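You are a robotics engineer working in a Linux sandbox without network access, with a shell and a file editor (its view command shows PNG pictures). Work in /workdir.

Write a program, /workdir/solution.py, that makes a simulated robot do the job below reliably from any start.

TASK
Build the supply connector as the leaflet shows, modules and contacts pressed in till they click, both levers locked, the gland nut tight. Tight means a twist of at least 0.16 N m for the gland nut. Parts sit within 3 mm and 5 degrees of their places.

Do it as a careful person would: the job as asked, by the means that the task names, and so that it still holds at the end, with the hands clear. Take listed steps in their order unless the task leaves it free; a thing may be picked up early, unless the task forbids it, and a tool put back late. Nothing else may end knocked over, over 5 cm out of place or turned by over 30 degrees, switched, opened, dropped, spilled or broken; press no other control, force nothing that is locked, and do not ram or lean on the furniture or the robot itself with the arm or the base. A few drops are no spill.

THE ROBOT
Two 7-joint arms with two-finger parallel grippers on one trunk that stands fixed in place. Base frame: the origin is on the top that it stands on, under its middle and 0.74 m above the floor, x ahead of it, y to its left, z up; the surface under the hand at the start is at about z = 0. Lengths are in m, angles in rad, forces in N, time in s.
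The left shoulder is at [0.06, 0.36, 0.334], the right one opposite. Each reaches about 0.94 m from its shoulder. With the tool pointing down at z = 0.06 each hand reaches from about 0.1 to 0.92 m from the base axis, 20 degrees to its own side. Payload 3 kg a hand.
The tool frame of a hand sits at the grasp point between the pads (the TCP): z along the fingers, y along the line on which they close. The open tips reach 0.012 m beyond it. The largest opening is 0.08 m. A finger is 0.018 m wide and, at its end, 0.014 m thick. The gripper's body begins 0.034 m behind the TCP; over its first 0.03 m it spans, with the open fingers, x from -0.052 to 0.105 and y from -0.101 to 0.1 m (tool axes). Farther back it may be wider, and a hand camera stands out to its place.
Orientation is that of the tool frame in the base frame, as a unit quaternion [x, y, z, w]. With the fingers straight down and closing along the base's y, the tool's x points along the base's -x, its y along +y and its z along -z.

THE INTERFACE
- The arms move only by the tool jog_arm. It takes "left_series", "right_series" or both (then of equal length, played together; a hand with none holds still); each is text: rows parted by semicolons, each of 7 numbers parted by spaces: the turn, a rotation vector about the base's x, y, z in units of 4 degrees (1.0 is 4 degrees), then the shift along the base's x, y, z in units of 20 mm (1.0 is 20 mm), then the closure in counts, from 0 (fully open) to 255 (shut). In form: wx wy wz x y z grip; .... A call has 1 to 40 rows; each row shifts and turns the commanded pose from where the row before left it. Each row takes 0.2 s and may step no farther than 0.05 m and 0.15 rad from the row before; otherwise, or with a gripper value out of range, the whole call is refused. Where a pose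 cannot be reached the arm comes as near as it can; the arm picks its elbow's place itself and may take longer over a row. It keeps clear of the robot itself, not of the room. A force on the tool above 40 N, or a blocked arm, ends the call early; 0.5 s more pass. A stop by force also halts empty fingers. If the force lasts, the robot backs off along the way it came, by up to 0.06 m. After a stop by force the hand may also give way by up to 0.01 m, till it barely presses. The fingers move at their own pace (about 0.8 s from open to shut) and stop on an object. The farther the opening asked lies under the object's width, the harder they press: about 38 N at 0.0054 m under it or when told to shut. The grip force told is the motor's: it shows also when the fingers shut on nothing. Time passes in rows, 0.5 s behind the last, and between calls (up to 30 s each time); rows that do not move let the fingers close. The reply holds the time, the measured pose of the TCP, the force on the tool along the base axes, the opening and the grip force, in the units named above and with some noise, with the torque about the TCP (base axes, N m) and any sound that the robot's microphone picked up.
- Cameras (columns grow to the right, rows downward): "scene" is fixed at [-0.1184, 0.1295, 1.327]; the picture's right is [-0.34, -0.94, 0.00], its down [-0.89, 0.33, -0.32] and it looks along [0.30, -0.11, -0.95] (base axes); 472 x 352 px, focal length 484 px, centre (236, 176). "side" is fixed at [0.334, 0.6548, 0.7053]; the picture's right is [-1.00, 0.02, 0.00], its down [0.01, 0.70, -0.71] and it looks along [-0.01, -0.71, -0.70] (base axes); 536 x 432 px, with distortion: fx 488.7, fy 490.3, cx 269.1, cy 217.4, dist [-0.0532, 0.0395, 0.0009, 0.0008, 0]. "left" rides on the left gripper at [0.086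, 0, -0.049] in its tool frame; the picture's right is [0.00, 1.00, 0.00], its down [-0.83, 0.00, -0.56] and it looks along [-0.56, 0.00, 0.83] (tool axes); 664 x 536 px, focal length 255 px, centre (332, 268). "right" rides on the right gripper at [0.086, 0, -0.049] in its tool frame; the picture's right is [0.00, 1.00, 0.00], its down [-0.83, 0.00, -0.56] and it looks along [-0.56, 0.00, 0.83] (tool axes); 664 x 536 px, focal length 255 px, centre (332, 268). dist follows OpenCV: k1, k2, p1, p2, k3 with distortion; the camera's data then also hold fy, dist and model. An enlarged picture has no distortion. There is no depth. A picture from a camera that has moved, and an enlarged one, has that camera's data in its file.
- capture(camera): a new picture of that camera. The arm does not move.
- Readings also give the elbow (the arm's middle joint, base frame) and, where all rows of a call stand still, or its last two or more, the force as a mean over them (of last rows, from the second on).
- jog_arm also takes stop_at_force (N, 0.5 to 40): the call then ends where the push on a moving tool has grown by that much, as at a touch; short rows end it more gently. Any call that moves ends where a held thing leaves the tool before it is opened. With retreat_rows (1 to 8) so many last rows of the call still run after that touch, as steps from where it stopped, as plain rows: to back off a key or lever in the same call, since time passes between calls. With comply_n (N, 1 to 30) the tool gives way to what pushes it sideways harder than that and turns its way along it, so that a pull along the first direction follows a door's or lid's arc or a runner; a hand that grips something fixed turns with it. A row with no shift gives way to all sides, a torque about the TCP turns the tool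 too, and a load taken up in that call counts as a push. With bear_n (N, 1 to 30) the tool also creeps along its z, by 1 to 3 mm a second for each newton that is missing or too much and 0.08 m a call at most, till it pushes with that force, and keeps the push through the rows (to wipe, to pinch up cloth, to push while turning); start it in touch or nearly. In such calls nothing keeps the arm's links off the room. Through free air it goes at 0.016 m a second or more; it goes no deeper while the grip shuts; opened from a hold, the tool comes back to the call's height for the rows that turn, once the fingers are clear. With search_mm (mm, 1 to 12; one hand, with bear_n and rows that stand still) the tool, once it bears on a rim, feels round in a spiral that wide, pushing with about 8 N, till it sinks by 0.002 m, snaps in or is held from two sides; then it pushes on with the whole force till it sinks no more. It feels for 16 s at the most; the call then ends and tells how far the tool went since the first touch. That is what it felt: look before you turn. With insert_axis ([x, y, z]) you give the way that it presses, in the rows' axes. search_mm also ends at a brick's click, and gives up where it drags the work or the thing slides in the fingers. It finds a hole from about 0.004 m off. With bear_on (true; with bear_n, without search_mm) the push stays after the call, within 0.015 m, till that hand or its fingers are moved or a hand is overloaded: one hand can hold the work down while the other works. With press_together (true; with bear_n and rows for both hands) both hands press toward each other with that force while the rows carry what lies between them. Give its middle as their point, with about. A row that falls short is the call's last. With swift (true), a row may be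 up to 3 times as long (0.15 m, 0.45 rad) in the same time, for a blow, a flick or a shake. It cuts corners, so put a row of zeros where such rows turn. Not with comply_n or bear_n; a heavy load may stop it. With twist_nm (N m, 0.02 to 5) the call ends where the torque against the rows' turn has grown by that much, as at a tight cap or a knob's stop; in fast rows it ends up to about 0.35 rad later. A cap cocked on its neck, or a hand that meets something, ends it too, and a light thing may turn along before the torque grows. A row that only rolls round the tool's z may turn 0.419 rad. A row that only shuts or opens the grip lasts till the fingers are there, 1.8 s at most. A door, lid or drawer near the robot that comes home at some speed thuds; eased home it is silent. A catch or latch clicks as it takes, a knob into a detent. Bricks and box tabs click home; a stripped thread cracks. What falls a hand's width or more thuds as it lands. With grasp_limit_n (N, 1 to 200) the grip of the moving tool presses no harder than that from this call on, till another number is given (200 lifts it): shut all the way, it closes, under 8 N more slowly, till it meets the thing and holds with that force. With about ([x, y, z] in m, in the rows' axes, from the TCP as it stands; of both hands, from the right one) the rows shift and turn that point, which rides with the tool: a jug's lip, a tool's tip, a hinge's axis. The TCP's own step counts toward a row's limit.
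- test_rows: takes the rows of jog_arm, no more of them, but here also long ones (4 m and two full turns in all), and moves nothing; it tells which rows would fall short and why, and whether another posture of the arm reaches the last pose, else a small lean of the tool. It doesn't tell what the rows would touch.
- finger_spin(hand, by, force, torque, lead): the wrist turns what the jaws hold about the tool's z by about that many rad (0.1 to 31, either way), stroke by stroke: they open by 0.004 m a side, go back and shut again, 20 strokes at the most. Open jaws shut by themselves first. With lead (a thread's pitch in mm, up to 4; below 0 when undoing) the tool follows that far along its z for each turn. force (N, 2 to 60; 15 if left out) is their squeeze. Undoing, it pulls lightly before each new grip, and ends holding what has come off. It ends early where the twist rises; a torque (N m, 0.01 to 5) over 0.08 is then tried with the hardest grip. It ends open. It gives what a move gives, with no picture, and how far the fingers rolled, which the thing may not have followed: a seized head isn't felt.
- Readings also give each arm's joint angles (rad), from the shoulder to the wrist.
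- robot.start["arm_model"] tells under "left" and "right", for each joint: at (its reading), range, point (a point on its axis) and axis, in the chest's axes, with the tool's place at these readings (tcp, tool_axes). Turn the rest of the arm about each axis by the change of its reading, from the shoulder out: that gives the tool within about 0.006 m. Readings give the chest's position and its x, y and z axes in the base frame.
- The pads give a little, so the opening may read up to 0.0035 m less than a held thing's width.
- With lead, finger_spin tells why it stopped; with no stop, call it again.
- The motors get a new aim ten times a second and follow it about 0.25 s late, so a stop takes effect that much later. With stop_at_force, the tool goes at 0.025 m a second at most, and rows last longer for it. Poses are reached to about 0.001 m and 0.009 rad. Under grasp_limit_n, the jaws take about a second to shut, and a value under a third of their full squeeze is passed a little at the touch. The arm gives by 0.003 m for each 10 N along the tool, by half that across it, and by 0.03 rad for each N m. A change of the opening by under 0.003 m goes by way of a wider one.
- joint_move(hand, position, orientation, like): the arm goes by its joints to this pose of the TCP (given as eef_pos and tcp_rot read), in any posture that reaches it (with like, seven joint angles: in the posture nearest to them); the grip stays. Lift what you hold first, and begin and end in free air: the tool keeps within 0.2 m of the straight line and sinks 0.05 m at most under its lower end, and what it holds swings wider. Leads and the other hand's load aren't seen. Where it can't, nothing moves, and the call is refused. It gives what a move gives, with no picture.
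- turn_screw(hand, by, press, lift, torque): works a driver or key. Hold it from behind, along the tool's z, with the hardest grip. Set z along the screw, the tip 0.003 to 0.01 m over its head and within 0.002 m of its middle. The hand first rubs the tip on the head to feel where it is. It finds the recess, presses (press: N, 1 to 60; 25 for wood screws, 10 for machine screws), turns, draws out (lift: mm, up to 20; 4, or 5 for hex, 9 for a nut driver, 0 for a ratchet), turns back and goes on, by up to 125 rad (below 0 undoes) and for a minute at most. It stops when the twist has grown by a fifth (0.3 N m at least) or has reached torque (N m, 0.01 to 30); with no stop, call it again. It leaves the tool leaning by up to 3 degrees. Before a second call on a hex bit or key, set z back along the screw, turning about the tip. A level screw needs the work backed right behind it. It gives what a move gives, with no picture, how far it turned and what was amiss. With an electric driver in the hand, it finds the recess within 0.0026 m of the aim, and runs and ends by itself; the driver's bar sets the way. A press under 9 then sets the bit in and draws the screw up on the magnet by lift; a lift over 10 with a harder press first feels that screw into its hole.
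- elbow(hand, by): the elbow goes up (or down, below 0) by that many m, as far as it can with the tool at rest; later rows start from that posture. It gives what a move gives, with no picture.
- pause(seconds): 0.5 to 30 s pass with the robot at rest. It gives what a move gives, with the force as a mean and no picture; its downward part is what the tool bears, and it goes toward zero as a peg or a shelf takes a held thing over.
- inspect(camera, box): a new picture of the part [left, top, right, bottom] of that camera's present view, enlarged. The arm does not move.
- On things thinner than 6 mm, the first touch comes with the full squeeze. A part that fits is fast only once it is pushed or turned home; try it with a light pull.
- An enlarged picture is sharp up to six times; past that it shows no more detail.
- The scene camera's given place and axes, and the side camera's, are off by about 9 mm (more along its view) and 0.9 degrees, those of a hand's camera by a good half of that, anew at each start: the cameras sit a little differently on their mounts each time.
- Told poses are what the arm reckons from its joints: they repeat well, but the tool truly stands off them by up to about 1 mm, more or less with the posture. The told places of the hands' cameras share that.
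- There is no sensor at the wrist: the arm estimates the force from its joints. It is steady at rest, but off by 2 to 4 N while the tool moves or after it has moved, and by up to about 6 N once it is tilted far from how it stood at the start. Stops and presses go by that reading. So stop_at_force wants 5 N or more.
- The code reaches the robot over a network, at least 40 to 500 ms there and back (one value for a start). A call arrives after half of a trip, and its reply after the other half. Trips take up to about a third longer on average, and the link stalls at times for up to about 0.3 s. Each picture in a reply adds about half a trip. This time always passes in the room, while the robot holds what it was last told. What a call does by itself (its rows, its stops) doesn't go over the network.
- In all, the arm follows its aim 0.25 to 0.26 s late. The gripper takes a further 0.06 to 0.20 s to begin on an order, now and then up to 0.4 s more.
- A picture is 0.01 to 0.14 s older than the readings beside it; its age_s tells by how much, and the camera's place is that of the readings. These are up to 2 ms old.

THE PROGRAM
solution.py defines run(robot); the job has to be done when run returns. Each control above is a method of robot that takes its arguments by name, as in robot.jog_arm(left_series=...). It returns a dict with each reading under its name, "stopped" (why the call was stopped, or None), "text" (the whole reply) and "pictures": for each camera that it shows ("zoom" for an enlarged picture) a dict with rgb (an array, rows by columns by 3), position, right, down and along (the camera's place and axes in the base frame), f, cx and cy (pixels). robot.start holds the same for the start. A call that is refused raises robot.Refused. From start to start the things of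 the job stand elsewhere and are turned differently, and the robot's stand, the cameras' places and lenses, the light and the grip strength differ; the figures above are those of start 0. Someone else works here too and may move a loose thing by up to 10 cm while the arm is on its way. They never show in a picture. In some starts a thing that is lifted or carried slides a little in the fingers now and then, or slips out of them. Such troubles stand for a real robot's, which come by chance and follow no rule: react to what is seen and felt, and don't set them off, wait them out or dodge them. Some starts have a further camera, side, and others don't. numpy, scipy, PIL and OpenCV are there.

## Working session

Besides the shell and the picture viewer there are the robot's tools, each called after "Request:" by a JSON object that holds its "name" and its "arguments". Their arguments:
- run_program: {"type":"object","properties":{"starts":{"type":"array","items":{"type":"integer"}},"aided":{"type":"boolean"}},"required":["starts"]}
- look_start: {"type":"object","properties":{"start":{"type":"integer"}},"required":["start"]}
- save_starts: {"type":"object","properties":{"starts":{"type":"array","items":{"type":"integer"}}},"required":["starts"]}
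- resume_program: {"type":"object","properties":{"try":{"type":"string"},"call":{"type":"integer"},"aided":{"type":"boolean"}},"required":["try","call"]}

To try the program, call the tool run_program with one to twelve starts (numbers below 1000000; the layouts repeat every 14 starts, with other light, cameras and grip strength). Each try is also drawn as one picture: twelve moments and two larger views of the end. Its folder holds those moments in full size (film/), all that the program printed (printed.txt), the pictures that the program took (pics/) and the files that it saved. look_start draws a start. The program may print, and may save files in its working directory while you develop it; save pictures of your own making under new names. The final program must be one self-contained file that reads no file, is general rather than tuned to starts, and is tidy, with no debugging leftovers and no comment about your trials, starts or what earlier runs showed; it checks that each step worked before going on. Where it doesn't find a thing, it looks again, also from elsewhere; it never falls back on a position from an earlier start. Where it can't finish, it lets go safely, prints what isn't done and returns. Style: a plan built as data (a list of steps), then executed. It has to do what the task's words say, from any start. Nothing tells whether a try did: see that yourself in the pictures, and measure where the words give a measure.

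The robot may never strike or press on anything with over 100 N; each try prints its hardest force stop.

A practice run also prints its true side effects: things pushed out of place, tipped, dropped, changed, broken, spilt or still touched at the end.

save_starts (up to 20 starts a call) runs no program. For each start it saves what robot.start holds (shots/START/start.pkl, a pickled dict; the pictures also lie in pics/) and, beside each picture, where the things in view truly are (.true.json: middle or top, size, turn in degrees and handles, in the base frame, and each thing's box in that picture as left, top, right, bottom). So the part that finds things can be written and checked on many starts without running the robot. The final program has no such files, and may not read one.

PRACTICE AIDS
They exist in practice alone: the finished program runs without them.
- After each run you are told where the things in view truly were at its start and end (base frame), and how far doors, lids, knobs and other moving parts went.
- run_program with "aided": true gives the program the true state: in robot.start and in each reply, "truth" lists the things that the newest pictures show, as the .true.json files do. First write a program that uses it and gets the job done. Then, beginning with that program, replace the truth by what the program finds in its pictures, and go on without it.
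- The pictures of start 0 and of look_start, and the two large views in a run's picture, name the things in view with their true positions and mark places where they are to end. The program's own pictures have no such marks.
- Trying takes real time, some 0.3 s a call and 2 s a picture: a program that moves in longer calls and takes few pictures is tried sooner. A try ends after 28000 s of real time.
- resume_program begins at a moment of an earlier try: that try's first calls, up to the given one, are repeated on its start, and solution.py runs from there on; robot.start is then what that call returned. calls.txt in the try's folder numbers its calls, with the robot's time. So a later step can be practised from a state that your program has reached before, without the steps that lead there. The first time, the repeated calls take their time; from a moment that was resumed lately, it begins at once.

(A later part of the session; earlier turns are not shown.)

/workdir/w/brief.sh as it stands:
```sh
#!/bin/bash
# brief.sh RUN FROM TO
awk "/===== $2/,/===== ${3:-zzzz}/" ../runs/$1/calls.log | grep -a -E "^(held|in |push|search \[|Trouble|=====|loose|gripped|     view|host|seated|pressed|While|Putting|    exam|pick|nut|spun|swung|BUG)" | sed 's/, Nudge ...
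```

```bash
cd /workdir/w; ./brief.sh 063_start122 "the first contact in the black module 0" "locking the left" | uniq | grep -v "host " | cut -c1-130 | head -75; L=../runs/063_start110/calls.log; n=$(grep -a -n "stops so far: 1" $L | head -1 | cut -d: -f1); grep -a "=====" <(head -$n $L) | tail -1; sed -n "$((n-6)),$((n+4))p" $L | sed 's/q \[.*\] drift/drift/' | cut -c1-260
```

```text
===== the first contact in the black module 0 step 12 cpu 114 rss 532
pick first contact ('left', '[ 0.   0.  31.5] yaw 90.00 tilt 180.00', 27, (1.8)
102 loose first contact [ 332.02 -242.94    0.38] yaw 15.89 tilt 0.00 moved [-0.2  0.4  0.4] 0.65 56
gripped 9.9 [-0.0249  0.1421  0.0202]
103 held first contact moved [-0.2  0.6  0.2] [-0.4 -0.1 -0. ] 0.52 52
104 held first contact moved [-0.1 -0.1  0.1] [ 0.4 -0.   0. ] 0.45 52
106 held first contact moved [ 0.3  0.  -0.2] [-0.1 -0.1  0.1] 0.45 52
in [ 0.5 -0.1  3.8] [ 1.   2.1 -2.8] lift -0.0
push 25 [ 1.3 -1.8 -4. ] [-1.4  3.  20. ] 1
===== the second contact in the black module 0 step 13 cpu 127 rss 532
pick second contact ('left', '[ 0.   0.  31.5] yaw 90.00 tilt 180.00', 27, (1.3)
108 loose second contact [425.04  96.92  -0.21] yaw 43.99 tilt 0.00 moved [-0.3 -0.8 -0.2] 0.63 56
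gripped 9.9 [ 0.459  -0.3185  0.5133]
109 held second contact moved [ 0.1  0.7 -0.8] [-0.1 -0.1 -0. ] 0.45 46
110 held second contact moved [ 0.2 -0.1 -0.2] [ 0.5 -0.1  0. ] 0.47 52
112 held second contact moved [ 0.4  0.  -0.3] [-0.  -0.1 -0. ] 0.48 47
in [-0.5  0.1  4.8] [ 0.9  1.1 -2.8] lift -0.0
push 25 [ 0.1 -0.3 -2.1] [-0.6  0.9  3.9] 1
===== the gasket on the housing 0 step 14 cpu 133 rss 532
pick gasket ('left', '[  0.   -10.91   9.88] yaw -90.00 tilt 165.00', 73, (5.3)
114 loose gasket [ 220.62 -240.41    9.73] yaw 167.01 tilt 0.00 moved [-0.4 -0.4 -0.3] 0.63 262
gripped 38.6 [-0.5701  0.3843  0.5898]
115 held gasket moved [-0.4 -0.2  0.7] [ 0.2 -0.3 -0.1] 0.57 218
116 held gasket moved [0.1 0.1 0.2] [-0.1  0.2  0. ] 0.56 212
118 held gasket moved [ 0.5  0.1 -1.1] [ 0.2  0.1 -0. ] 0.58 207
120 held gasket moved [-0.  -0.  -0.2] [-0.2 -0.1  0. ] 0.58 187
122 held gasket moved [ 0.  0. -0.] [ 0.  0. -0.] 0.56 187
124 held gasket moved [ 0.1 -0.   0.3] [0.  0.2 0. ] 0.59 157
in [ 0.3 -0.4  8.2] [-0.1  0.3  0.8] lift 7.0
push 8 [ 0.   0.1 -1.1] [0.6 0.8 1.2] 0
pressed -1.1 [0.6 0.8 1.2] 0
push 8 [-0.5 -0.4 -1.5] [ 0.2 -0.1  0.7] 0
pressed -1.5 [ 0.2 -0.1  0.7] 0
seated gasket [253.77  19.75  35.45] yaw 0.12 tilt 0.00 [-0.6 -0.7 -1.3] 0.83 77 clicks 0
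===== the hood on the housing 0 step 15 cpu 153 rss 532
pick hood ('right', '[ 0.   0.  55.5] yaw 90.00 tilt 180.00', 71, (1.1)
129 loose hood [ 481.27 -399.25    0.74] yaw 129.60 tilt 0.00 moved [-0.  -0.8  0.7] 0.75 211
gripped 55.4 [ 0.1307 -0.3548 -0.1379]
130 held hood moved [-0.5 -0.6  0.6] [-0.1 -0.1  0.1] 0.68 214
Trouble with the hood on the housing: the hood slipped out of the fingers
===== the hood on the housing 1 step 15 cpu 159 rss 532
138     examined 4 level [ 439.75 -310.95   30.26] yaw 138.90 tilt 90.00 0.41 askew [ 439.33 -310.41   37.54] yaw 139.16 tilt 98.9
142     examined 4 level [ 393.92 -251.23    9.7 ] yaw 178.36 tilt 90.00 0.57 askew [ 393.94 -251.27    9.6 ] yaw -1.38 tilt 89.60
pick hood ('right', '[-3.03  0.   81.75] yaw 180.00 tilt 120.00', 44, (9.5)
143 loose hood [ 439.01 -310.47   37.8 ] yaw 139.13 tilt 98.94 moved [-0.3 -0.1  0.3] 0.79 225
gripped 27.4 [ 0.2655 -0.2702  0.2124]
144 held hood moved [12.   0.3  8.4] [ 0.4 -8.7 -0.9] 0.59 115
Trouble with the hood on the housing: the hood has slid in the fingers
pick hood ('right', '[ 0.    0.91 55.38] yaw -90.00 tilt 165.00', 71, (2.0)
pick hood ('left', '[ 0.   -0.91 55.38] yaw -90.00 tilt 165.00', 71, (3.1)
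pick hood ('right', '[ 0.    0.91 55.38] yaw -90.00 tilt 165.00', 71, (1.9)
pick hood ('right', '[ 0.    0.91 55.38] yaw -90.00 tilt 165.00', 71, (2.3)
While clearing the right hand: the hood slipped out of the fingers
===== the hood on the housing 2 step 15 cpu 182 rss 532
150     examined 2 level [ 284.67 -481.12    1.09] yaw 110.51 tilt 0.00 0.65 askew [ 284.71 -481.13    1.1 ] yaw 110.52 tilt 0.04 
pick hood ('right', '[ 0.   26.47 54.47] yaw 90.00 tilt 135.00', 71, (7.6)
151 loose hood [ 285.04 -481.37    0.64] yaw -69.55 tilt 0.00 moved [ 0.4 -0.3 -0.4] 0.69 166
gripped 55.4 [ 0.053   0.523  -0.0191]
152 held hood moved [ 1.  -0.5 -0.1] [-0.1  0.1 -0.2] 0.91 101
153 held hood moved [ 0.  -0.1 -0. ] [0.1 0.  0.1] 0.87 101
155 held hood moved [0.1 0.1 0.1] [-0.1  0.  -0.1] 0.87 101
in [0.3 0.3 6.9] [ 1.5  0.7 -1.6] lift 0.0
search [2.3 2.5 2.2] [ 0.2  0.  -2.6] 0.08, -2.42]
push 10 [2.2 2.3 2.2] [ 0.9  0.5 -2.3] 0
seated hood [254.35  20.3   42.42] yaw -0.15 tilt 0.00 [-0.1 -0.2  0.4] 0.66 128 clicks 0
===== locking the left lever 0 step 16 cpu 195 rss 532
===== the orange module in the frame 0 step 10 cpu 103 rss 521
     view 94
host frame [255.82 -80.93  39.5 ] yaw -0.02 tilt 0.00 moved [ 0.7 -1.2 -0.5] 0.72 149
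266 t=442.6 jog_arm right {'right_series': 4} p [ 256.  -111.8   92.3] F [-1.5, -0.3, 1.1] open 29.4 g 34.6  
267 t=445.3 jog_arm right {'right_series': 13, 'stop_at_force': 10} p [ 255.8 -111.    77.7] F [-1.6, 1.0, 0.4] open 29.4 g 34.6  stopped in row 9 (right hand): the force on the tool changed by as much as was asked; the commanded pose now lies on the row's lin
268 t=446.8 pause right {'seconds': 0.8} p [ 255.8 -111.    77.7] F [-2.1, 0.9, 0.6] open 29.4 g 35.2  
in [-0.1  0.6  4.8] [-2.1  0.9  0.6] lift 0.0
269 t=448.7 jog_arm right {'right_series': 11, 'stop_at_force': 22} p [ 256.1 -110.8   73.6] F [-0.5, 1.3, -0.7] open 29.4 g 35.3  heard: snap | stops so far: 1, the hardest at 43 N | stopped in row 5 (right hand): the force on the tool passed its limit at 43 
270 t=450.2 pause right {'seconds': 0.8} p [ 255.  -111.3   75.2] F [-0.8, 2.5, -1.6] open 29.4 g 35.6  stops so far: 1, the hardest at 43 N
push 22 [-0.9  0.3  2.3] [-0.8  2.5 -1.6] 1
271 t=451.6 jog_arm right {'right_series': 1, 'grasp_limit_n': 200} p [ 255.9 -111.7   75.2] F [-1.4, 0.9, -0.8] open 34.2 g 0.1  stops so far: 1, the hardest at 43 N
272 t=453.3 jog_arm right {'right_series': 5} p [ 255.5 -111.9  130.5] F [0.3, 0.7, 0.5] open 34.2 g 0.1  stops so far: 1, the hardest at 43 N
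```

```bash
cd /workdir/w; cat drop.py dl.sh tail.py r.py; cat ../src/g_hunt.py
```

```text
DROP_KINDS=None
_go=Cell.go
def go(self,hand,goals):
    callers=[f.name for f in traceback.extract_stack()[-4:-1]]
    load=self.loads[hand]
    if load and callers[-2:]==['put_in','deliver'] and load[0].name not in DEV.setdefault('dropped',[]) and (not DROP_KINDS or load[0].kind in DROP_KINDS):
        DEV['dropped'].append(load[0].name)
        rng=np.random.default_rng(int(self.now['clock']*10)); space=self.space(hand)
        for headroom,tries in ((0.06,30),(0.15,60),(0.35,250)):
            path=find_path(space,self.joints(hand),goals[:4],headroom,tries)
            if path: break
        Q=np.concatenate([np.linspace(a,b,int(travel(a,b)/0.05)+2) for a,b in zip([self.joints(hand),*path],path)])
        k=int(rng.uniform(0.05,0.97)*len(Q)); last=self.joints(hand); run_=0
        marks=np.cumsum([int(travel(a,b)/0.05)+2 for a,b in zip([self.joints(hand),*path],path)])
        for b in [*[p for p,m in zip(path,marks) if m<=k],Q[k]]:
            for q in gentle_legs(hand,last,b): self.swing(hand,q)
            last=b
        v=tool_frames(hand,Q[min(k+4,len(Q)-1)])[0]-tool_frames(hand,Q[k])[0]; v=unit(v+1e-9)*min(np.linalg.norm(v),0.02)/0.02/2
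        g=round(255*(1-min(load[0].width+0.008,0.08)/0.08)); row='0 0 0 %.3f %.3f %.3f %d'
        print('DROP',load[0].name,'from',show(self.tool(hand)*load[1]),'at %.2f'%(k/len(Q)),file=DEV['log'])
        self.ask('jog_arm',**{hand+'_series':';'.join([row%(*v,255),row%(*v,g),row%(0,0,0,g),row%(0,0,0,g)])},grasp_limit_n=200)
        self.ask('pause',seconds=1.0); self.aims[hand]=self.tool(hand); DEV['want']=load[0].name
        self.set_fingers(hand,0)
        self.lose(load[0],'slipped out of the fingers')
    return _go(self,hand,goals)
Cell.go=go
_take_stock=take_stock
def take_stock(cell,views,low,high):
    w=DEV.get('want')
    if w:
        key=w.split()[0] if 'module' in w else w.split()[-1]
        for t in DEV.get('alltruth',{}).values():
            if key in t['name'] and 'rest' not in t['name'] and 'rack' not in t['name']: print('TRUE',t['name'],t['centre'],t.get('size'),file=DEV['log'])
        print('VIEWS',views[0].id if views else None,views[-1].id if views else None,low,high,file=DEV['log'])
    _take_stock(cell,views,low,high)
    if w and w in cell.things: print('GOT',w,show(cell.things[w].pose),'middle',(cell.things[w].middle*1e3).round(1),file=DEV['log'])
_ask2=Cell.ask
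def ask2(self,control,**k):
    r=_ask2(self,control,**k)
    if control=='pause': DEV['alltruth']={}
    if control in('inspect','capture'):
        for t in r.get('truth') or []: DEV.setdefault('alltruth',{})[t['name']+str(np.round(t['centre'],2))]=t
    return r
Cell.ask=ask2
#!/bin/bash
# dl.sh RUN from-pattern : drop log
sed -n "/${2:-.}/,\$p" /workdir/runs/$1/calls.log | grep "^DROP\|^TRUE\|^GOT\|^VIEWS\|^Trouble\|examined\|^pick\|^loose\|^gripped\|^  cand\|^  round" | uniq | sed 's/np.float64//; s/, Nudge(skew=0.0, offset=0.0, leeway=0.0)//; s/Trouble with [^:]*:/T:/' | cut -c1-${W:-150}


_run=run
def run(robot):
    real=sys.stdout; sys.stdout=DEV['log']
    DEV['real']=real
    try: _run(robot); print('END',file=DEV['log'])
    except Exception as e:
        traceback.print_exc(file=DEV['log']); print('CRASH',repr(e)[:200],file=real)
    finally:
        DEV['log'].flush(); sys.stdout=real
ROWS=[('/workdir/runs/048_start86/s8_1.pkl', 8, 9, [0.005, -0.454, -0.003, 1.606, -0.003, 0.995, 0.0, 0.492, -0.396, 0.569, 2.794, 0.117, 1.094, -0.766], 308.9), ('/workdir/runs/057_start56/s5_1.pkl', 5, 6, [0.372, -0.312, 0.428, 2.8, 0.094, 0.777, -0.733, -0.003, -0.449, 0.002, 1.597, 0.007, 1.004, -0.005], 138.0), ('/workdir/runs/057_start57/s10_1.pkl', 10, 11, [0.553, 0.23, 0.438, 2.14, -0.215, 1.169, 0.733, -0.019, -0.45, 0.012, 1.599, 0.01, 1.004, -0.005], 1015.6), ('/workdir/runs/057_start58/s6_1.pkl', 6, 7, [0.002, -0.45, 0.0, 1.6, 0.0, 1.0, -0.003, 2.403, -0.37, -1.011, 2.84, 2.299, -0.258, -2.887], 238.3), ('/workdir/runs/050_start88/s14_1.pkl', 14, 15, [0.002, -0.45, 0.0, 1.6, -0.007, 1.0, 0.005, 0.012, -0.033, -0.639, 2.491, -2.866, -0.492, 0.382], 574.5)]
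def run(robot):
    p,a,b,q,t=min(ROWS,key=lambda r:abs(r[4]-robot.start['clock']))
    execute(restore(robot,p), PLAN[a:b])


# ---------------------------------------------- finding a part that lies askew

ALL_ROUND = np.array([rot(Z, k * 137.5 * DEG) @ rot(Y, np.arccos(k / 100 - 0.995)) @ Z for k in range(200)], np.float32)


@cache
def outlooks(kind, count=36):
    """For directions all round a kind of part: points on the edges that show, their directions, and their share."""
    shape, looks = SHAPES[kind], []
    for direction in ALL_ROUND:
        eye = shape.middle + 0.3 * direction
        points, along, length = spread_over(shape.lines(eye), direction, 8 * count)
        shown = np.flatnonzero(~shape.solids.hide(points + direction * MM, eye))
        chosen = shown[((np.arange(count) + 0.5) * len(shown) / count).astype(int)]
        looks.append(((points[chosen] - shape.middle).T, along[chosen].T, length * len(shown)))
    points, along, lengths = (np.array(values, np.float32) for values in zip(*looks))
    return points, along, lengths / lengths.max()


class StrayEdges:
    """The edges in a view that no known thing accounts for, by direction and pixel, as clues to a kind of part."""
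    DIRECTIONS = 12

    def __init__(self, view, kind, point, things):
        self.view, self.kind = view, kind
        self.scale = min(view.pixel_size(point) / (0.4 * MM), 1)
        self.pixel = view.pixel_size(point) / self.scale
        rgb = cv2.resize(view.rgb, None, fx=self.scale, fy=self.scale, interpolation=cv2.INTER_AREA)
        pixels, along, _ = edge_pixels(rgb)
        self.edges = np.zeros((self.DIRECTIONS, *rgb.shape[:2]), bool)
        self.edges[self.plane(*along.T), pixels[:, 1], pixels[:, 0]] = True
        self.edges &= ~self.accounted_for(things)
        if kind == "gasket":
            self.edges &= ndimage.maximum_filter(rgb[..., 0] + 5.0 > 1.35 * (rgb[..., 1] + 5.0), self.window(1.5 * MM))
        widened = ndimage.maximum_filter1d(self.edges, 3, 0, mode="wrap")
        self.distances = np.array([cv2.distanceTransform(np.uint8(~plane), cv2.DIST_L2, 3) for plane in widened])
        self.nearness = None

    def plane(self, across, down):
        turns = np.arctan2(down, across) * np.float32(self.DIRECTIONS / np.pi)
        return (turns + np.float32(self.DIRECTIONS + 0.5)).astype(np.int32) % self.DIRECTIONS

    def window(self, reach):
        return 2 * round(reach / self.pixel) + 1

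    def cells(self, pixels):
        """Rows and columns of the maps for some of the view's pixels."""
        return tuple(np.clip((pixels[k] + 0.5) * self.scale, 0, self.edges.shape[2 - k] - 1).astype(np.int32) for k in (1, 0))

    def accounted_for(self, things):
        view, known = self.view, np.zeros(self.edges.shape, bool)
        solids = sum((thing.solids() for thing in things), Solids())
        for thing in things:
            lines = thing.pose(thing.shape.lines(thing.pose.inv()(view.pose.p)))
            count = int(np.linalg.norm(lines[:, 1] - lines[:, 0], axis=1).sum() / MM)
            points, along, _ = spread_over(lines, unit(view.pose.p - thing.middle), count)
            seen = in_sight(view, points, solids)
            pixels, ahead = view.project(points[seen]), view.project(points[seen] + along[seen] * MM)
            known[(self.plane(*(ahead - pixels).T), *self.cells(pixels.T))] = True
        return ndimage.maximum_filter(known, (3, *[self.window(1.3 * MM)] * 2), mode=("wrap", "constant", "constant"))

    def density(self, places):
        """How many edges there are round each of some places."""
        side = self.window(0.8 * SHAPES[self.kind].radius)
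        density = cv2.blur(self.edges.any(0).astype(np.float32), (side, side)) * side
        return np.clip(density[self.cells(self.view.project(places).T)], 0, 3) * self.view.holds(places)

    def focus(self, blur):
        """Sets how near an edge has to be to count; it counts less among many."""
        nearness = np.exp(-0.5 * np.minimum(self.distances * np.float32(self.pixel / blur), 5) ** 2)
        side = self.window(6 * MM + 3 * blur)
        self.nearness = np.array([plane - cv2.blur(plane, (side, side)) - 0.1 for plane in nearness])
        self.nearness[:, [0, -1]] = self.nearness[:, :, [0, -1]] = 0

    def scores(self, middles, attitudes):
        """How well the part suits the edges with its middle at some places, in some attitudes."""
        view, (points, along, shares) = self.view, outlooks(self.kind)
        R, p = np.float32(view.pose.R.T @ attitudes), np.float32((middles - view.pose.p) @ view.pose.R)
        look = (np.einsum("ni,nij->nj", -p, R) @ ALL_ROUND.T).argmax(1)
        (x, y, z), (dx, dy, dz) = np.moveaxis(R @ points[look] + p[..., None], 1, 0), np.moveaxis(R @ along[look], 1, 0)
        x, y = x / z, y / z
        rows, columns = self.cells([x * float(view.f) + float(view.centre[0]), y * float(view.f) + float(view.centre[1])])
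        return self.nearness[self.plane(dx - x * dz, dy - y * dz), rows, columns].mean(1) * np.sqrt(shares[look])


def likely_poses(views, kind, low, high, things, guesses):
    """Scores and poses, of any attitude, for a part that has its middle in a box; the likeliest come first.

    Many guesses are scored by the stray edges; the best are jiggled into better ones as the edges are made sharper.
    """
    shape, random = SHAPES[kind], np.random.default_rng(len(views) + guesses)
    solids = sum((thing.solids() for thing in things), block(2000, 2000, (-500, 0)))
    clues = [StrayEdges(view, kind, (low + high) / 2, things) for view in views]
    skin = shape.skin[::len(shape.skin) // 24 + 1] - shape.middle
    arms = np.maximum(np.sqrt((skin ** 2).mean(0).sum() - (skin ** 2).mean(0)), 5 * MM)

    def scores(p, R):
        return np.concatenate([np.mean([clue.scores(p[k:k + 4000], R[k:k + 4000]) for clue in clues], 0)
                               for k in range(0, len(p), 4000)])

    p = random.uniform(low, high, (100000, 3))
    borne = solids.distance(p, shape.radius) < 0.8 * shape.radius
    odds = np.prod([clue.density(p) + 0.3 for clue in clues], 0) ** (4 / len(clues)) * borne + 1e-9
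    p = p[random.choice(len(p), guesses, p=odds / odds.sum())]
    R = Rotation.from_quat(random.normal(size=(guesses, 4))).as_matrix()
    for blur, kept, steps in zip(np.geomspace(shape.radius / 8, 0.8 * MM, 4), (3000, 1000, 300, 100), (30, 40, 60, 80)):
        for clue in clues:
            clue.focus(blur)
        best = scores(p, R)
        order = np.argsort(-best)[:3 * kept]
        sunk = solids.distance(p[order, None] + skin @ R[order].transpose(0, 2, 1), MM).min(1) < -3 * MM - blur
        order = order[np.argsort(sunk, kind="stable")[:kept]]
        p, R, best = p[order], R[order], best[order]
        for _ in range(steps):
            shifts, turns = random.normal(size=(2, *p.shape)) * random.uniform(0.15, 1, (len(p), 1)) * blur
            new_p, new_R = np.clip(p + shifts, low, high), R @ turn(turns / arms)
            new = scores(new_p, new_R)
            better = new > best
            p[better], R[better], best[better] = new_p[better], new_R[better], new[better]
    found = []
    for k in np.argsort(-best):
        pose = Pose(p[k] - R[k] @ shape.middle, R[k])
        points = pose(shape.skin)[:, None]
        if solids.distance(points, MM).min() > -6 * MM and all(
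                np.linalg.norm(points - other(shape.skin), axis=2).min(1).mean() > 3.5 * MM for _, other in found):
            found.append((best[k], pose))
    return found
```

```bash
cd /workdir; ls; wc -l src/*.py; cat w/build.sh; ls runs 2>/dev/null | tail -5
```

```text
pics
runs
shots
solution.py
src
start0
w
   161 src/a_head.py
   143 src/b_kin.py
   185 src/c_parts.py
   231 src/d_sight.py
   139 src/e_paths.py
   290 src/f_cell.py
   236 src/g_find.py
   129 src/g_hunt.py
   368 src/g_survey.py
   252 src/h_grasps.py
   533 src/i_skills.py
   107 src/z_plan.py
  2774 total
#!/bin/bash
# build.sh            -> w/lib.py
# build.sh final      -> solution.py without hooks
# build.sh dev [file] -> solution.py with hooks (and a driver)
cd /workdir; cat src/[a-z]_*.py > w/lib.py
if [ "$1" = final ]; then grep -v '^ *DEBUG(' w/lib.py > solution.py; fi
if [ "$1" = dev ]; then cat w/lib.py w/dev.py $2 w/tail.py > solution.py; fi
cat >> w/lib.py <<'F'

DEBUG=print
def show(P): return '%s yaw %.2f tilt %.2f'%(np.round(P.p*1e3,2),np.arctan2(P.R[1,0],P.R[0,0])/DEG,np.arccos(np.clip(P.R[2,2],-1,1))/DEG)
F
063_start110
063_start122
063_start124
063_start126
063_start86
```

```bash
cd /workdir; cat src/a_head.py src/b_kin.py src/c_parts.py
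```

```text
"""Builds the supply connector shown on the leaflet with a two-armed robot.

The hand cameras are calibrated on the housing, the bench is surveyed, and the
plan (PLAN, at the end) is carried out step by step. Every part is found by
fitting its shape to the edges in the pictures, is looked at again in the
fingers before it is fitted, and is checked in its place afterwards.
Lengths are in m, angles in rad, unless a name or a comment says otherwise.
"""
from dataclasses import dataclass, field, replace
from functools import cache
from itertools import product

import cv2
import numpy as np
from scipy import ndimage
from scipy.optimize import least_squares, linear_sum_assignment
from scipy.spatial.transform import Rotation

MM = 1e-3
DEG = np.pi / 180
X, Y, Z = np.eye(3)
HANDS = ("left", "right")


class Trouble(Exception):
    """A try did not work; the step may be tried again."""


class Lost(Trouble):
    """A part is no longer where it was thought to be."""


# ---------------------------------------------------------------- geometry

def rot(axis, angle):
    """Rotation matrices about a unit axis, for one angle or an array of them."""
    cross = np.cross(np.eye(3), axis)
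    angle = np.asarray(angle, float)[..., None, None]
    return np.eye(3) + np.sin(angle) * cross + (1 - np.cos(angle)) * (cross @ cross)


def turn(vector):
    return Rotation.from_rotvec(vector).as_matrix()


def turn_of(matrix):
    return Rotation.from_matrix(matrix).as_rotvec()


def unit(vector):
    return vector / np.maximum(np.linalg.norm(vector, axis=-1, keepdims=True), 1e-12)


def angle_between(a, b):
    return float(np.arccos(np.clip(unit(a) @ unit(b), -1, 1)))


@dataclass
class Pose:
    p: np.ndarray = field(default_factory=lambda: np.zeros(3))
    R: np.ndarray = field(default_factory=lambda: np.eye(3))

    def __post_init__(self):
        self.p = np.array(self.p, float)

    def __mul__(self, other):
        return Pose(self.p + self.R @ other.p, self.R @ other.R)

    def __call__(self, points):
        return np.asarray(points) @ self.R.T + self.p

    def inv(self):
        return Pose(-self.R.T @ self.p, self.R.T)

    def shifted(self, shift):
        return Pose(self.p + shift, self.R)

    def turned(self, vector, about):
        return Pose(about + turn(vector) @ (self.p - about), turn(vector) @ self.R)

    def gap(self, other):
        """Distance and angle to another pose."""
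        return np.linalg.norm(self.p - other.p), np.linalg.norm(turn_of(self.R @ other.R.T))


def pointing_down(yaw, lean=0.0, roll=0.0):
    """Tool axes with the fingers down; lean is about the closing line, roll across it."""
    return rot(Z, yaw) @ rot(Y, np.pi + lean) @ rot(X, roll)


class Solids:
    """Boxes and upright cylinders, each with a pose and half sizes."""

    def __init__(self, items=()):
        self.items = list(items)
        self.p = np.array([pose.p for pose, _, _ in self.items]).reshape(-1, 3)
        self.R = np.array([pose.R for pose, _, _ in self.items]).reshape(-1, 3, 3)
        self.half = np.array([half for _, half, _ in self.items]).reshape(-1, 3)
        self.round = np.array([is_round for _, _, is_round in self.items], bool)

    def __add__(self, other):
        return Solids(self.items + other.items)

    def placed(self, pose):
        return Solids((pose * own, half, is_round) for own, half, is_round in self.items)

    def distance(self, points, horizon=np.inf):
        """Signed distance of each point to the nearest solid, exact up to the horizon."""
        flat = points.reshape(-1, 3)
        nearest = np.full(len(flat), horizon)
        reach = np.abs(self.R * self.half[:, None]).sum(2) + horizon
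        close = ((self.p + reach > flat.min(0, initial=np.inf)) & (self.p - reach < flat.max(0, initial=-np.inf))).all(1)
        for p, R, half, is_round, extent in zip(*(values[close] for values in (self.p, self.R, self.half, self.round, reach))):
            near = np.flatnonzero(np.abs(flat[:, 2] - p[2]) < extent[2])
            near = near[(np.abs(flat[near, :2] - p[:2]) < extent[:2]).all(1)]
            if not len(near):
                continue
            local = (flat[near] - p) @ R
            excess = np.abs(local) - half
            if is_round:
                excess = np.c_[np.hypot(local[:, 0], local[:, 1]) - half[0], excess[:, 2]]
            gap = np.linalg.norm(np.maximum(excess, 0), axis=1) + np.minimum(excess.max(1), 0)
            nearest[near] = np.minimum(nearest[near], gap)
        return nearest.reshape(points.shape[:-1])

    def hide(self, points, eye, shrink=0.3 * MM):
        """Whether a solid lies between each point and the eye."""
        half = self.half[:, None] - shrink
        start = (eye - self.p)[:, None] @ self.R
        ray = (points - eye) @ self.R + 1e-12
        one, other = (-half - start) / ray, (half - start) / ray
        enter, leave = np.minimum(one, other).max(2), np.maximum(one, other).min(2)
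        if self.round.any():
            k = self.round
            a, b = (ray[k, :, :2] ** 2).sum(2), (ray[k, :, :2] * start[k, :, :2]).sum(2)
            root = np.sqrt(np.maximum(b * b - a * ((start[k, :, :2] ** 2).sum(2) - half[k, :, 0] ** 2), 0))
            enter[k], leave[k] = np.maximum(enter[k], (-b - root) / a), np.minimum(leave[k], (-b + root) / a)
        return ((enter < leave) & (enter < 1) & (leave > 0)).any(0)

    def lowest(self):
        slant = np.abs(self.R[:, 2])
        across = np.where(self.round, self.half[:, 0] * np.hypot(slant[:, 0], slant[:, 1]), (slant * self.half)[:, :2].sum(1))
        return (self.p[:, 2] - across - slant[:, 2] * self.half[:, 2]).min()

    def near_line(self, a, b, width):
        """The solids that may come within a width of the line from a to b."""
        along = np.clip((self.p - a) @ (b - a) / max((b - a) @ (b - a), 1e-12), 0, 1)
        gap = np.linalg.norm(a + along[:, None] * (b - a) - self.p, axis=1) - np.linalg.norm(self.half, axis=1)
        return Solids(item for item, is_near in zip(self.items, gap < width) if is_near)


def block(x, y, z):
    """A box from its extents in mm; a single number stands for plus and minus that."""
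    low, high = np.array([e if np.ndim(e) else (-e, e) for e in (x, y, z)], float).T * MM
    return Solids([(Pose((low + high) / 2), (high - low) / 2, False)])


def post(radius, z, at=(0, 0)):
    """An upright cylinder, in mm."""
    centre = np.array([*at, (z[0] + z[1]) / 2]) * MM
    return Solids([(Pose(centre), np.array([radius, radius, (z[1] - z[0]) / 2]) * MM, True)])


# -------------------------------------------------------------------- arms

JOINT_LOW = np.array([-2.862, -1.728, -2.862, 0.105, -2.862, -0.576, -3.648])
JOINT_HIGH = np.array([2.862, 1.728, 2.862, 3.037, 2.862, 3.124, 2.077])
SHOULDER = np.array([0.06, -0.36, 0.334])
UPPER_ARM = np.array([0.0825, 0, 0.316])
FOREARM = np.array([-0.0825, 0, 0.384])
WRIST = np.array([-0.088, 0, 0.2068])
MIRROR = {"right": np.array([1.0, 1, 1]), "left": np.array([1.0, -1, 1])}
CAMERA = Pose([0.08585, 0, -0.04947], rot(Y, -34.21 * DEG) @ rot(Z, 90 * DEG))


def beads(a, b, radius, count):
    """Spheres (x, y, z, radius) along a line given in mm."""
    return np.c_[np.linspace(a, b, count), np.full(count, radius)] * MM


def rim(y):
    """Spheres along the rim of the wrist's drum."""
    return np.array([[29 * np.cos(angle), y, 29 * np.sin(angle), 22] for angle in np.arange(6) * 60 * DEG]) * MM


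LINK_SPHERES = [
    np.r_[beads((0, 0, -190), (0, -35, -75), 57, 3), beads((0, -70, 0), (0, -40, 0), 60, 2)],
    np.r_[beads((0, 70, 0), (0, 40, 0), 60, 2), beads((0, 35, 75), (0, 0, 160), 57, 3)],
    np.r_[beads((0, 0, -110), (0, 0, -70), 57, 2), beads((42, 35, -35), (82, 55, 0), 57, 2)],
    np.r_[beads((0, -55, 0), (-42, -35, 40), 57, 2), beads((-82, 0, 80), (-82, 0, 120), 57, 2)],
    np.r_[beads((0, 0, -230), (0, 15, -205), 56, 2), beads((0, 62, -170), (0, 92, -60), 36, 5),
          beads((0, 80, 0), (0, 50, 0), 52, 2), rim(104)],
    np.r_[beads((0, 0, 0), (-45, 0, 0), 50, 2), beads((-88, 0, -45), (-88, 0, 25), 48, 3), rim(-36)],
    np.r_[beads((0, 0, -140), (0, 0, -140), 50, 1), beads((0, -72, -115), (0, 72, -115), 33, 4),
          beads((0, -72, -65), (0, 72, -65), 35, 4), beads((-38, 0, -58), (92, 0, -62), 22, 4),
          beads((0, -45, -8), (0, 45, -8), 22, 4)],
]
LINK_OF = np.concatenate([np.full(len(spheres), link) for link, spheres in enumerate(LINK_SPHERES)])
LINK_RADII = np.concatenate(LINK_SPHERES)[:, 3]
HAND_SPHERES = np.concatenate([
    beads((0, 0, -150), (0, 0, -125), 46, 2), beads((0, -78, -122), (0, 78, -122), 24, 6),
    beads((0, -80, -80), (0, 80, -80), 25, 8), beads((0, -30, -80), (0, 30, -80), 32, 3),
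    *[beads((x, -91, -46), (x, 91, -46), 12, 14) for x in (-9, 9)],
    *[beads((-43, y, -68), (-43, y, -51), 11, 2) for y in (-9, 9)],
    beads((35, 0, -86), (70, 0, -72), 9, 3), beads((92, -4, -62), (92, 4, -62), 18, 2)])
FINGER_SPHERES = np.concatenate([
    *[beads((x, y, -2), (x, y, 9), 3.6, 4) for x in (-5.6, 0, 5.6) for y in (3.5, 11)],
    *[beads((x, 13, -8), (x, 20, -21), 5, 4) for x in (-5, 5)], beads((0, 16, -27), (0, 16, -27), 11, 1)])


def link_frames(hand, q):
    """Origins and axes of the six links and the tool for joint angles q (..., 7)."""
    axes, R = [], np.eye(3)
    for joint, axis in enumerate((Z, Y, Z, Y, Z, Y, Z)):
        R = R @ rot(axis, q[..., joint])
        axes.append(R)
    shoulder = np.broadcast_to(SHOULDER, q.shape[:-1] + (3,))
    elbow = shoulder + axes[2] @ UPPER_ARM
    wrist = elbow + axes[3] @ FOREARM
    origins = [shoulder, shoulder, shoulder + axes[2][..., 2] * UPPER_ARM[2], elbow, wrist, wrist,
               wrist + axes[5] @ WRIST]
    return [(p * MIRROR[hand], R * MIRROR[hand][:, None]) for p, R in zip(origins, axes)]


def tool_frames(hand, q):
    p, R = link_frames(hand, q)[-1]
    return p, R * MIRROR[hand]


def postures(hand, tool, count=90, last_joint=None):
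    """Joint angles that put the tool at a pose, for a spread of angles of the last joint."""
    mirror = MIRROR[hand]
    q7 = np.linspace(JOINT_LOW[6], JOINT_HIGH[6], count) if last_joint is None else last_joint
    R6 = (tool.R * np.outer(mirror, mirror)) @ rot(Z, -q7)
    back = np.einsum("nji,nj->ni", R6, SHOULDER - tool.p * mirror + R6 @ WRIST)
    upper, fore = np.linalg.norm(UPPER_ARM), np.linalg.norm(FOREARM)
    cos_elbow = ((back ** 2).sum(1) - upper ** 2 - fore ** 2) / (2 * upper * fore)
    q4 = np.arccos(np.clip(cos_elbow, -1, 1)) + np.arctan2(*UPPER_ARM[::2]) - np.arctan2(*FOREARM[::2])
    seen = -(rot(Y, -q4) @ UPPER_ARM + FOREARM)
    sin_q5 = -back[:, 1] / seen[:, 0]
    valid = (np.abs(cos_elbow) < 1) & (np.abs(sin_q5) < 1)
    near = np.arcsin(np.clip(sin_q5, -1, 1))
    found = []
    for q5 in (near, np.copysign(np.pi, near) - near):
        q6 = np.arctan2(seen[:, 0] * np.cos(q5), seen[:, 2]) - np.arctan2(back[:, 0], back[:, 2])
        q6 = (q6 + 1) % (2 * np.pi) - 1
        R3 = R6 @ rot(Y, -q6) @ rot(Z, -q5) @ rot(Y, -q4)
        for sign in (1, -1):
            q1 = np.arctan2(sign * R3[:, 1, 2], sign * R3[:, 0, 2])
            q2 = sign * np.arccos(np.clip(R3[:, 2, 2], -1, 1))
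            q3 = np.arctan2(sign * R3[:, 2, 1], -sign * R3[:, 2, 0])
            found.append(np.c_[q1, q2, q3, q4, q5, q6, q7][valid])
    q = np.concatenate(found)
    return q[joint_room(q) > 0]


def joint_room(q):
    return np.minimum(q - JOINT_LOW, JOINT_HIGH - q).min(-1)


def follow(hand, q, tool):
    """Moves postures q (n, 7) as little as possible to a nearby tool pose; also tells which got there."""
    q = q.copy()
    twist = MIRROR[hand].prod()
    for _ in range(6):
        frames = link_frames(hand, q)
        p, R = frames[-1][0], frames[-1][1] * MIRROR[hand]
        error = np.c_[tool.p - p, 0.5 * np.cross(R.transpose(0, 2, 1), tool.R.T).sum(1)]
        axes = np.stack([R_[..., k] for (_, R_), k in zip(frames, (2, 1, 2, 1, 2, 1, 2))], 1) * twist
        levers = p[:, None] - np.stack([origin for origin, _ in frames], 1)
        jacobian = np.concatenate([np.cross(axes, levers), axes], 2)
        normal = jacobian.transpose(0, 2, 1) @ jacobian + 1e-4 * np.eye(6)
        q += np.clip((jacobian @ np.linalg.solve(normal, error[..., None]))[..., 0], -0.3, 0.3)
    return q, (np.linalg.norm(error[:, :3], axis=1) < MM) & (np.linalg.norm(error[:, 3:], axis=1) < 0.01)


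def finger_spheres(opening):
    one = FINGER_SPHERES + [0, opening / 2, 0, 0]
    return np.r_[one, one * [1, -1, 1, 1]]


def carried(spheres, p, R):
    """Centres of spheres that ride on frames p (..., 3), R (..., 3, 3)."""
    return p[..., None, :] + spheres[:, :3] @ np.swapaxes(R, -1, -2)


def arm_spheres(frames):
    """Centres (..., n, 3) of the spheres round an arm's links and, roughly, its hand."""
    return np.concatenate([carried(spheres, p, R) for spheres, (p, R) in zip(LINK_SPHERES, frames)], -2)


def arm_feet():
    feet = Solids()
    for side in (360, -360):
        feet += post(70, (0, 60), (60, side)) + post(60, (0, 145), (60, side))
        feet += block((-95, 82), (side - 95, side + 95), (0, 20))
        feet += block((-85, 30), (side - 65, side + 65), (0, 85))
    return feet


FEET = arm_feet()
COLUMNS = post(70, (50, 330), (60, 360)) + post(70, (50, 330), (60, -360))     # the robot keeps its hands off these
STAND = (post(48, (0, 90)) + block((-110, 69), 26, (84, 108))
         + Solids([(Pose([-0.085, 0, 0.51], rot(Y, -0.19)), np.array([0.016, 0.016, 0.42]), True)]))


# ------------------------------------------------------------------- parts
# Every part has its origin in the middle of its foot and the housing's axes
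# when it is fitted: x across the housing, y along it towards the red key.

def outline(x, y, z):
    """The four level edges of a rectangle, in mm."""
    (x0, x1), (y0, y1) = (e if np.ndim(e) else (-e, e) for e in (x, y))
    corners = np.array([[x0, y0, z], [x1, y0, z], [x1, y1, z], [x0, y1, z]])
    return np.stack([corners, np.roll(corners, -1, 0)], 1) * MM


def uprights(lower, upper):
    return np.stack([lower[:, 0], upper[:, 0]], 1)


def cuboid(x, y, z):
    lower, upper = outline(x, y, z[0]), outline(x, y, z[1])
    return np.r_[lower, upper, uprights(lower, upper)]


def polygon(radius, z, sides=24, at=(0, 0), phase=0.0):
    angles = phase + np.arange(sides) * 2 * np.pi / sides
    corners = np.c_[at[0] + radius * np.cos(angles), at[1] + radius * np.sin(angles), np.full(sides, z)]
    return np.stack([corners, np.roll(corners, -1, 0)], 1) * MM


def walls(outer, inner, z):
    """Four boxes that enclose an opening; outer and inner are half sizes in mm."""
    boxes = Solids()
    for sign in (-1, 1):
        boxes += block(sorted((sign * inner[0], sign * outer[0])), outer[1], z)
        boxes += block(outer[0], sorted((sign * inner[1], sign * outer[1])), z)
    return boxes


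@dataclass
class Shape:
    solids: Solids
    edges: np.ndarray
    barrels: tuple = ()     # (radius, z0, z1) in mm of round walls, whose outline depends on the view
    symmetry: int = 2       # how many turns about z leave it the same; 0 for round

    def __post_init__(self):
        corners = self.edges.reshape(-1, 3)
        self.middle = (corners.min(0) + corners.max(0)) / 2
        self.radius = np.linalg.norm(corners - self.middle, axis=1).max()
        points = np.concatenate([np.linspace(a, b, int(np.linalg.norm(b - a) / 0.015) + 2) for a, b in self.edges])
        self.skin = points[np.unique(np.round(points / (8 * MM)), axis=0, return_index=True)[1]]

    def narrowed(self, share):
        scale = np.array([share, 1, 1])
        solids = Solids((Pose(pose.p * scale), half * scale, False) for pose, half, _ in self.solids.items)
        return Shape(solids, self.edges * scale)

    def lines(self, eye):
        """The edges and the outlines of the round walls as seen from a point, in the part's own axes."""
        lines = [self.edges]
        for radius, *heights in self.barrels:
            spread = np.arccos(min(1, radius * MM / max(np.hypot(*eye[:2]), MM)))
            for angle in np.arctan2(eye[1], eye[0]) + np.array([-spread, spread]):
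                lines.append(np.array([[[radius * np.cos(angle), radius * np.sin(angle), z] for z in heights]]) * MM)
        return np.concatenate(lines)


MODULES = ("beige module", "blue module", "black module", "green module", "orange module", "white module")
POCKET_PITCH = 20.6 * MM
HOLE_OFFSET = 7.5 * MM


# Columns, rows and radius (mm) of the holes in each module's top.
HOLES = dict(zip(MODULES, ((6, 3, 0.9), (3, 1, 2.5), (2, 1, 5.0), (4, 2, 1.15), (3, 2, 1.55), (2, 1, 3.05))))


def hole_centres(columns, rows):
    return [(26.6 * ((column + 0.5) / columns - 0.5), 14.6 * ((row + 0.5) / rows - 0.5))
            for column, row in product(range(columns), range(rows))]


def module_shape(columns=0, rows=0, bore=0.0):
    edges = [cuboid(15, 9, (0.7, 35.4)), outline(14.4, 8.4, 36)]
    edges += [polygon(bore, 36.1, 8, centre) for centre in hole_centres(columns, rows)]
    return Shape(block(15, 9, (0, 35.4)) + block(14.4, 8.4, (0, 36)), np.concatenate(edges))


def frame_shape():
    solids = walls((19.3, 64.8), (15.3, 60.8), (0, 16.5)) + block(19.3, 64.8, (0, 3))
    solids += walls((19.3, 64.8), (16.8, 62.3), (0, 18)) + block((-19.3, 0), (64, 72.8), (0, 18))
    edges = [cuboid(19.3, 64.8, (0, 18)), outline(16.7, 62.3, 18), cuboid((-19.3, -0.2), (64.8, 72.8), (0, 18))]
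    for y in np.arange(-2, 3) * POCKET_PITCH / MM:
        solids += block(19.3, (y - 1, y + 1), (0, 16.4))
        edges.append(outline(15.3, (y - 1, y + 1), 16.2)[::2])
    return Shape(solids, np.concatenate(edges), symmetry=1)


def housing_shape():
    solids = block(58.8, 133.8, (0, 10)) + block(60, 135, (0, 8)) + block(29, 82.6, (0, 34))
    solids += block(27, 80.6, (0, 36)) + block(22, 75, (36, 40)) + walls((23, 76.6), (20, 73.6), (36, 47.6))
    solids += block((1, 20), (65.6, 73.6), (36, 47.6)) + block(20, (-73.6, -65.6), (36, 47.6))
    edges = [outline(58.8, 133.8, 10), outline(60, 135, 0.5), outline(29, 82.6, 10), outline(29, 82.6, 34),
             outline(27, 80.6, 36), outline(23, 76.6, 47.4), outline(20, (-65.6, 73.6), 47.4),
             outline((1, 20), (65.6, 73.6), 47.5)]
    edges += [outline((-51.2, -42.4), (y - 8.7, y + 8.7), 10.1) for y in (np.arange(6) - 2.5) * 20.6]
    edges += [polygon(4.3, 10.7, 8, (x, y)) for x in (-48, 48) for y in (-120.3, 120.3)]
    return Shape(solids, np.concatenate(edges), symmetry=1)


def nut_shape():
    lower, upper = polygon(19.63, 0, 6, phase=30 * DEG), polygon(19.63, 14, 6, phase=30 * DEG)
    solids = post(16.4, (0, 22)) + post(14.5, (0, 25)) + post(11, (0, 26))
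    for sixth in range(3):
        solids += block(17, 9.8, (0, 14)).placed(Pose(R=rot(Z, sixth * 60 * DEG)))
    edges = np.r_[lower, upper, uprights(lower, upper), polygon(15.2, 24.5), polygon(6, 26, 16)]
    return Shape(solids, edges, ((16.6, 14, 21),), 6)


def hood_shape():
    solids = block(27.7, 81.2, (0, 62.6)) + block(25.2, 78.7, (0, 66)) + post(13.9, (66, 80))
    solids += block(35, (57, 63), (13, 19)) + block(35, (-63, -57), (13, 19))
    edges = np.r_[cuboid(27.7, 81.2, (0, 62.8)), outline(24.7, 78.2, 66), polygon(13.9, 80), polygon(11, 80)]
    return Shape(solids, edges, ((13.9, 67, 79),))


def rack_shape():
    solids, edges = block(20, 45, (0, 5)), [cuboid(20, 45, (0, 4.5))]
    for y in (-22, 22):
        solids += (walls((9, 9), (5.4, 5.4), (0, 17)) + block(9, 9, (0, 6))).placed(Pose(Y * y * MM))
        edges += [outline(9, (y - 9, y + 9), 17), outline(5.4, (y - 5.4, y + 5.4), 17)]
    return Shape(solids, np.concatenate(edges))


def leaflet_shape():
    sheet = Pose(R=rot(Y, 26.8 * DEG))
    lines = [[[0, -210, z], [0, 210, z]] for z in (0, 99, 188, 297)]
    lines += [[[0, y, 0], [0, y, 275]] for y in (-210, -100, 0, 100, 210)]
    board = block((0, 10), 210, (5.1, 46)) + block((0, 90), 210, (46, 297))
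    solids = board.placed(sheet) + block((125, 195), 210, (0, 250))
    return Shape(solids, sheet(np.array(lines) * MM), symmetry=1)


LEVERS = {"left lever": 0.0, "right lever": np.pi}
LEVER_TRAVEL = 48 * DEG
LEVER_WIDTH = 67 * MM
ROLLER = Pose([0, 58 * MM, 3 * MM], rot(Y, 90 * DEG))


def lever_shape():
    """A locking lever, in the axes of the roller that is its handle."""
    arms = Solids()
    for x in ((29, 33.5), (-33.5, -29)):
        arms += block(x, (-6, 60), 7) + block(x, (0, 38), 4.5).placed(Pose([0, 52 * MM, 4 * MM], rot(X, 134 * DEG)))
    return Shape(post(5.8, (-30, 30)) + arms.placed(ROLLER.inv()), np.r_[polygon(5.8, -29, 8), polygon(5.8, 29, 8)],
                 ((5.8, -28, 28),), 1)


def lever_pose(name, angle):
    """A lever in the housing's axes, raised from its open position by an angle."""
    return Pose(R=rot(Z, LEVERS[name])) * Pose([0, 60 * MM, 23 * MM], rot(X, angle)) * ROLLER


SHAPES = {
    "housing": housing_shape(),
    "lever": lever_shape(),
    "frame": frame_shape(),
    "module": module_shape(),
    **{name: module_shape(*holes) for name, holes in HOLES.items() if name != "black module"},
    "black module": Shape(block(15, 9, (0, 36)), np.r_[cuboid(15, 9, (1, 36)), outline((2, 13), 5.5, 36),
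                                                        outline((-13, -2), 5.5, 36)]),
    "contact": Shape(post(5.5, (16, 33.2)) + post(4.5, (16, 34)) + post(4, (1, 16)) + post(2.8, (0, 16)),
                     np.r_[polygon(3.65, 34, 12), polygon(5.5, 33, 16), polygon(5.5, 16, 16), polygon(4, 1.2, 12)],
                     ((5.5, 16, 33), (4, 1.2, 16)), 0),
    "gasket": Shape(walls((28.6, 82.1), (23.4, 76.9), (0, 6)),
                    np.r_[cuboid(28.6, 82.1, (0, 6)), outline(23.4, 76.9, 4.6), outline(23.4, 76.9, 1.4)]),
    "hood": hood_shape(),
    "plug": Shape(post(9.4, (0, 23.5)), np.r_[polygon(9.4, 1.2), polygon(9.4, 22.6), polygon(8, 24)],
                  ((9.4, 2, 22),), 0),
    "nut": nut_shape(),
    "rack": rack_shape(),
    "rest": Shape(block(40, (47, 57), (0, 10)) + block(40, (-57, -47), (0, 10)) + block(6, 47, (0, 4)),
                  np.r_[cuboid(40, (47, 57), (0, 9.5)), cuboid(40, (-57, -47), (0, 9.5)), outline(6, 47, 4)[1::2]]),
    "tray": Shape(block(75, 115, (0, 4)) + walls((75, 115), (71, 111), (0, 12)),
                  np.r_[cuboid(75, 115, (0, 12)), outline(71, 111, 12), outline(71, 111, 4)]),
    "leaflet": leaflet_shape(),
}
```

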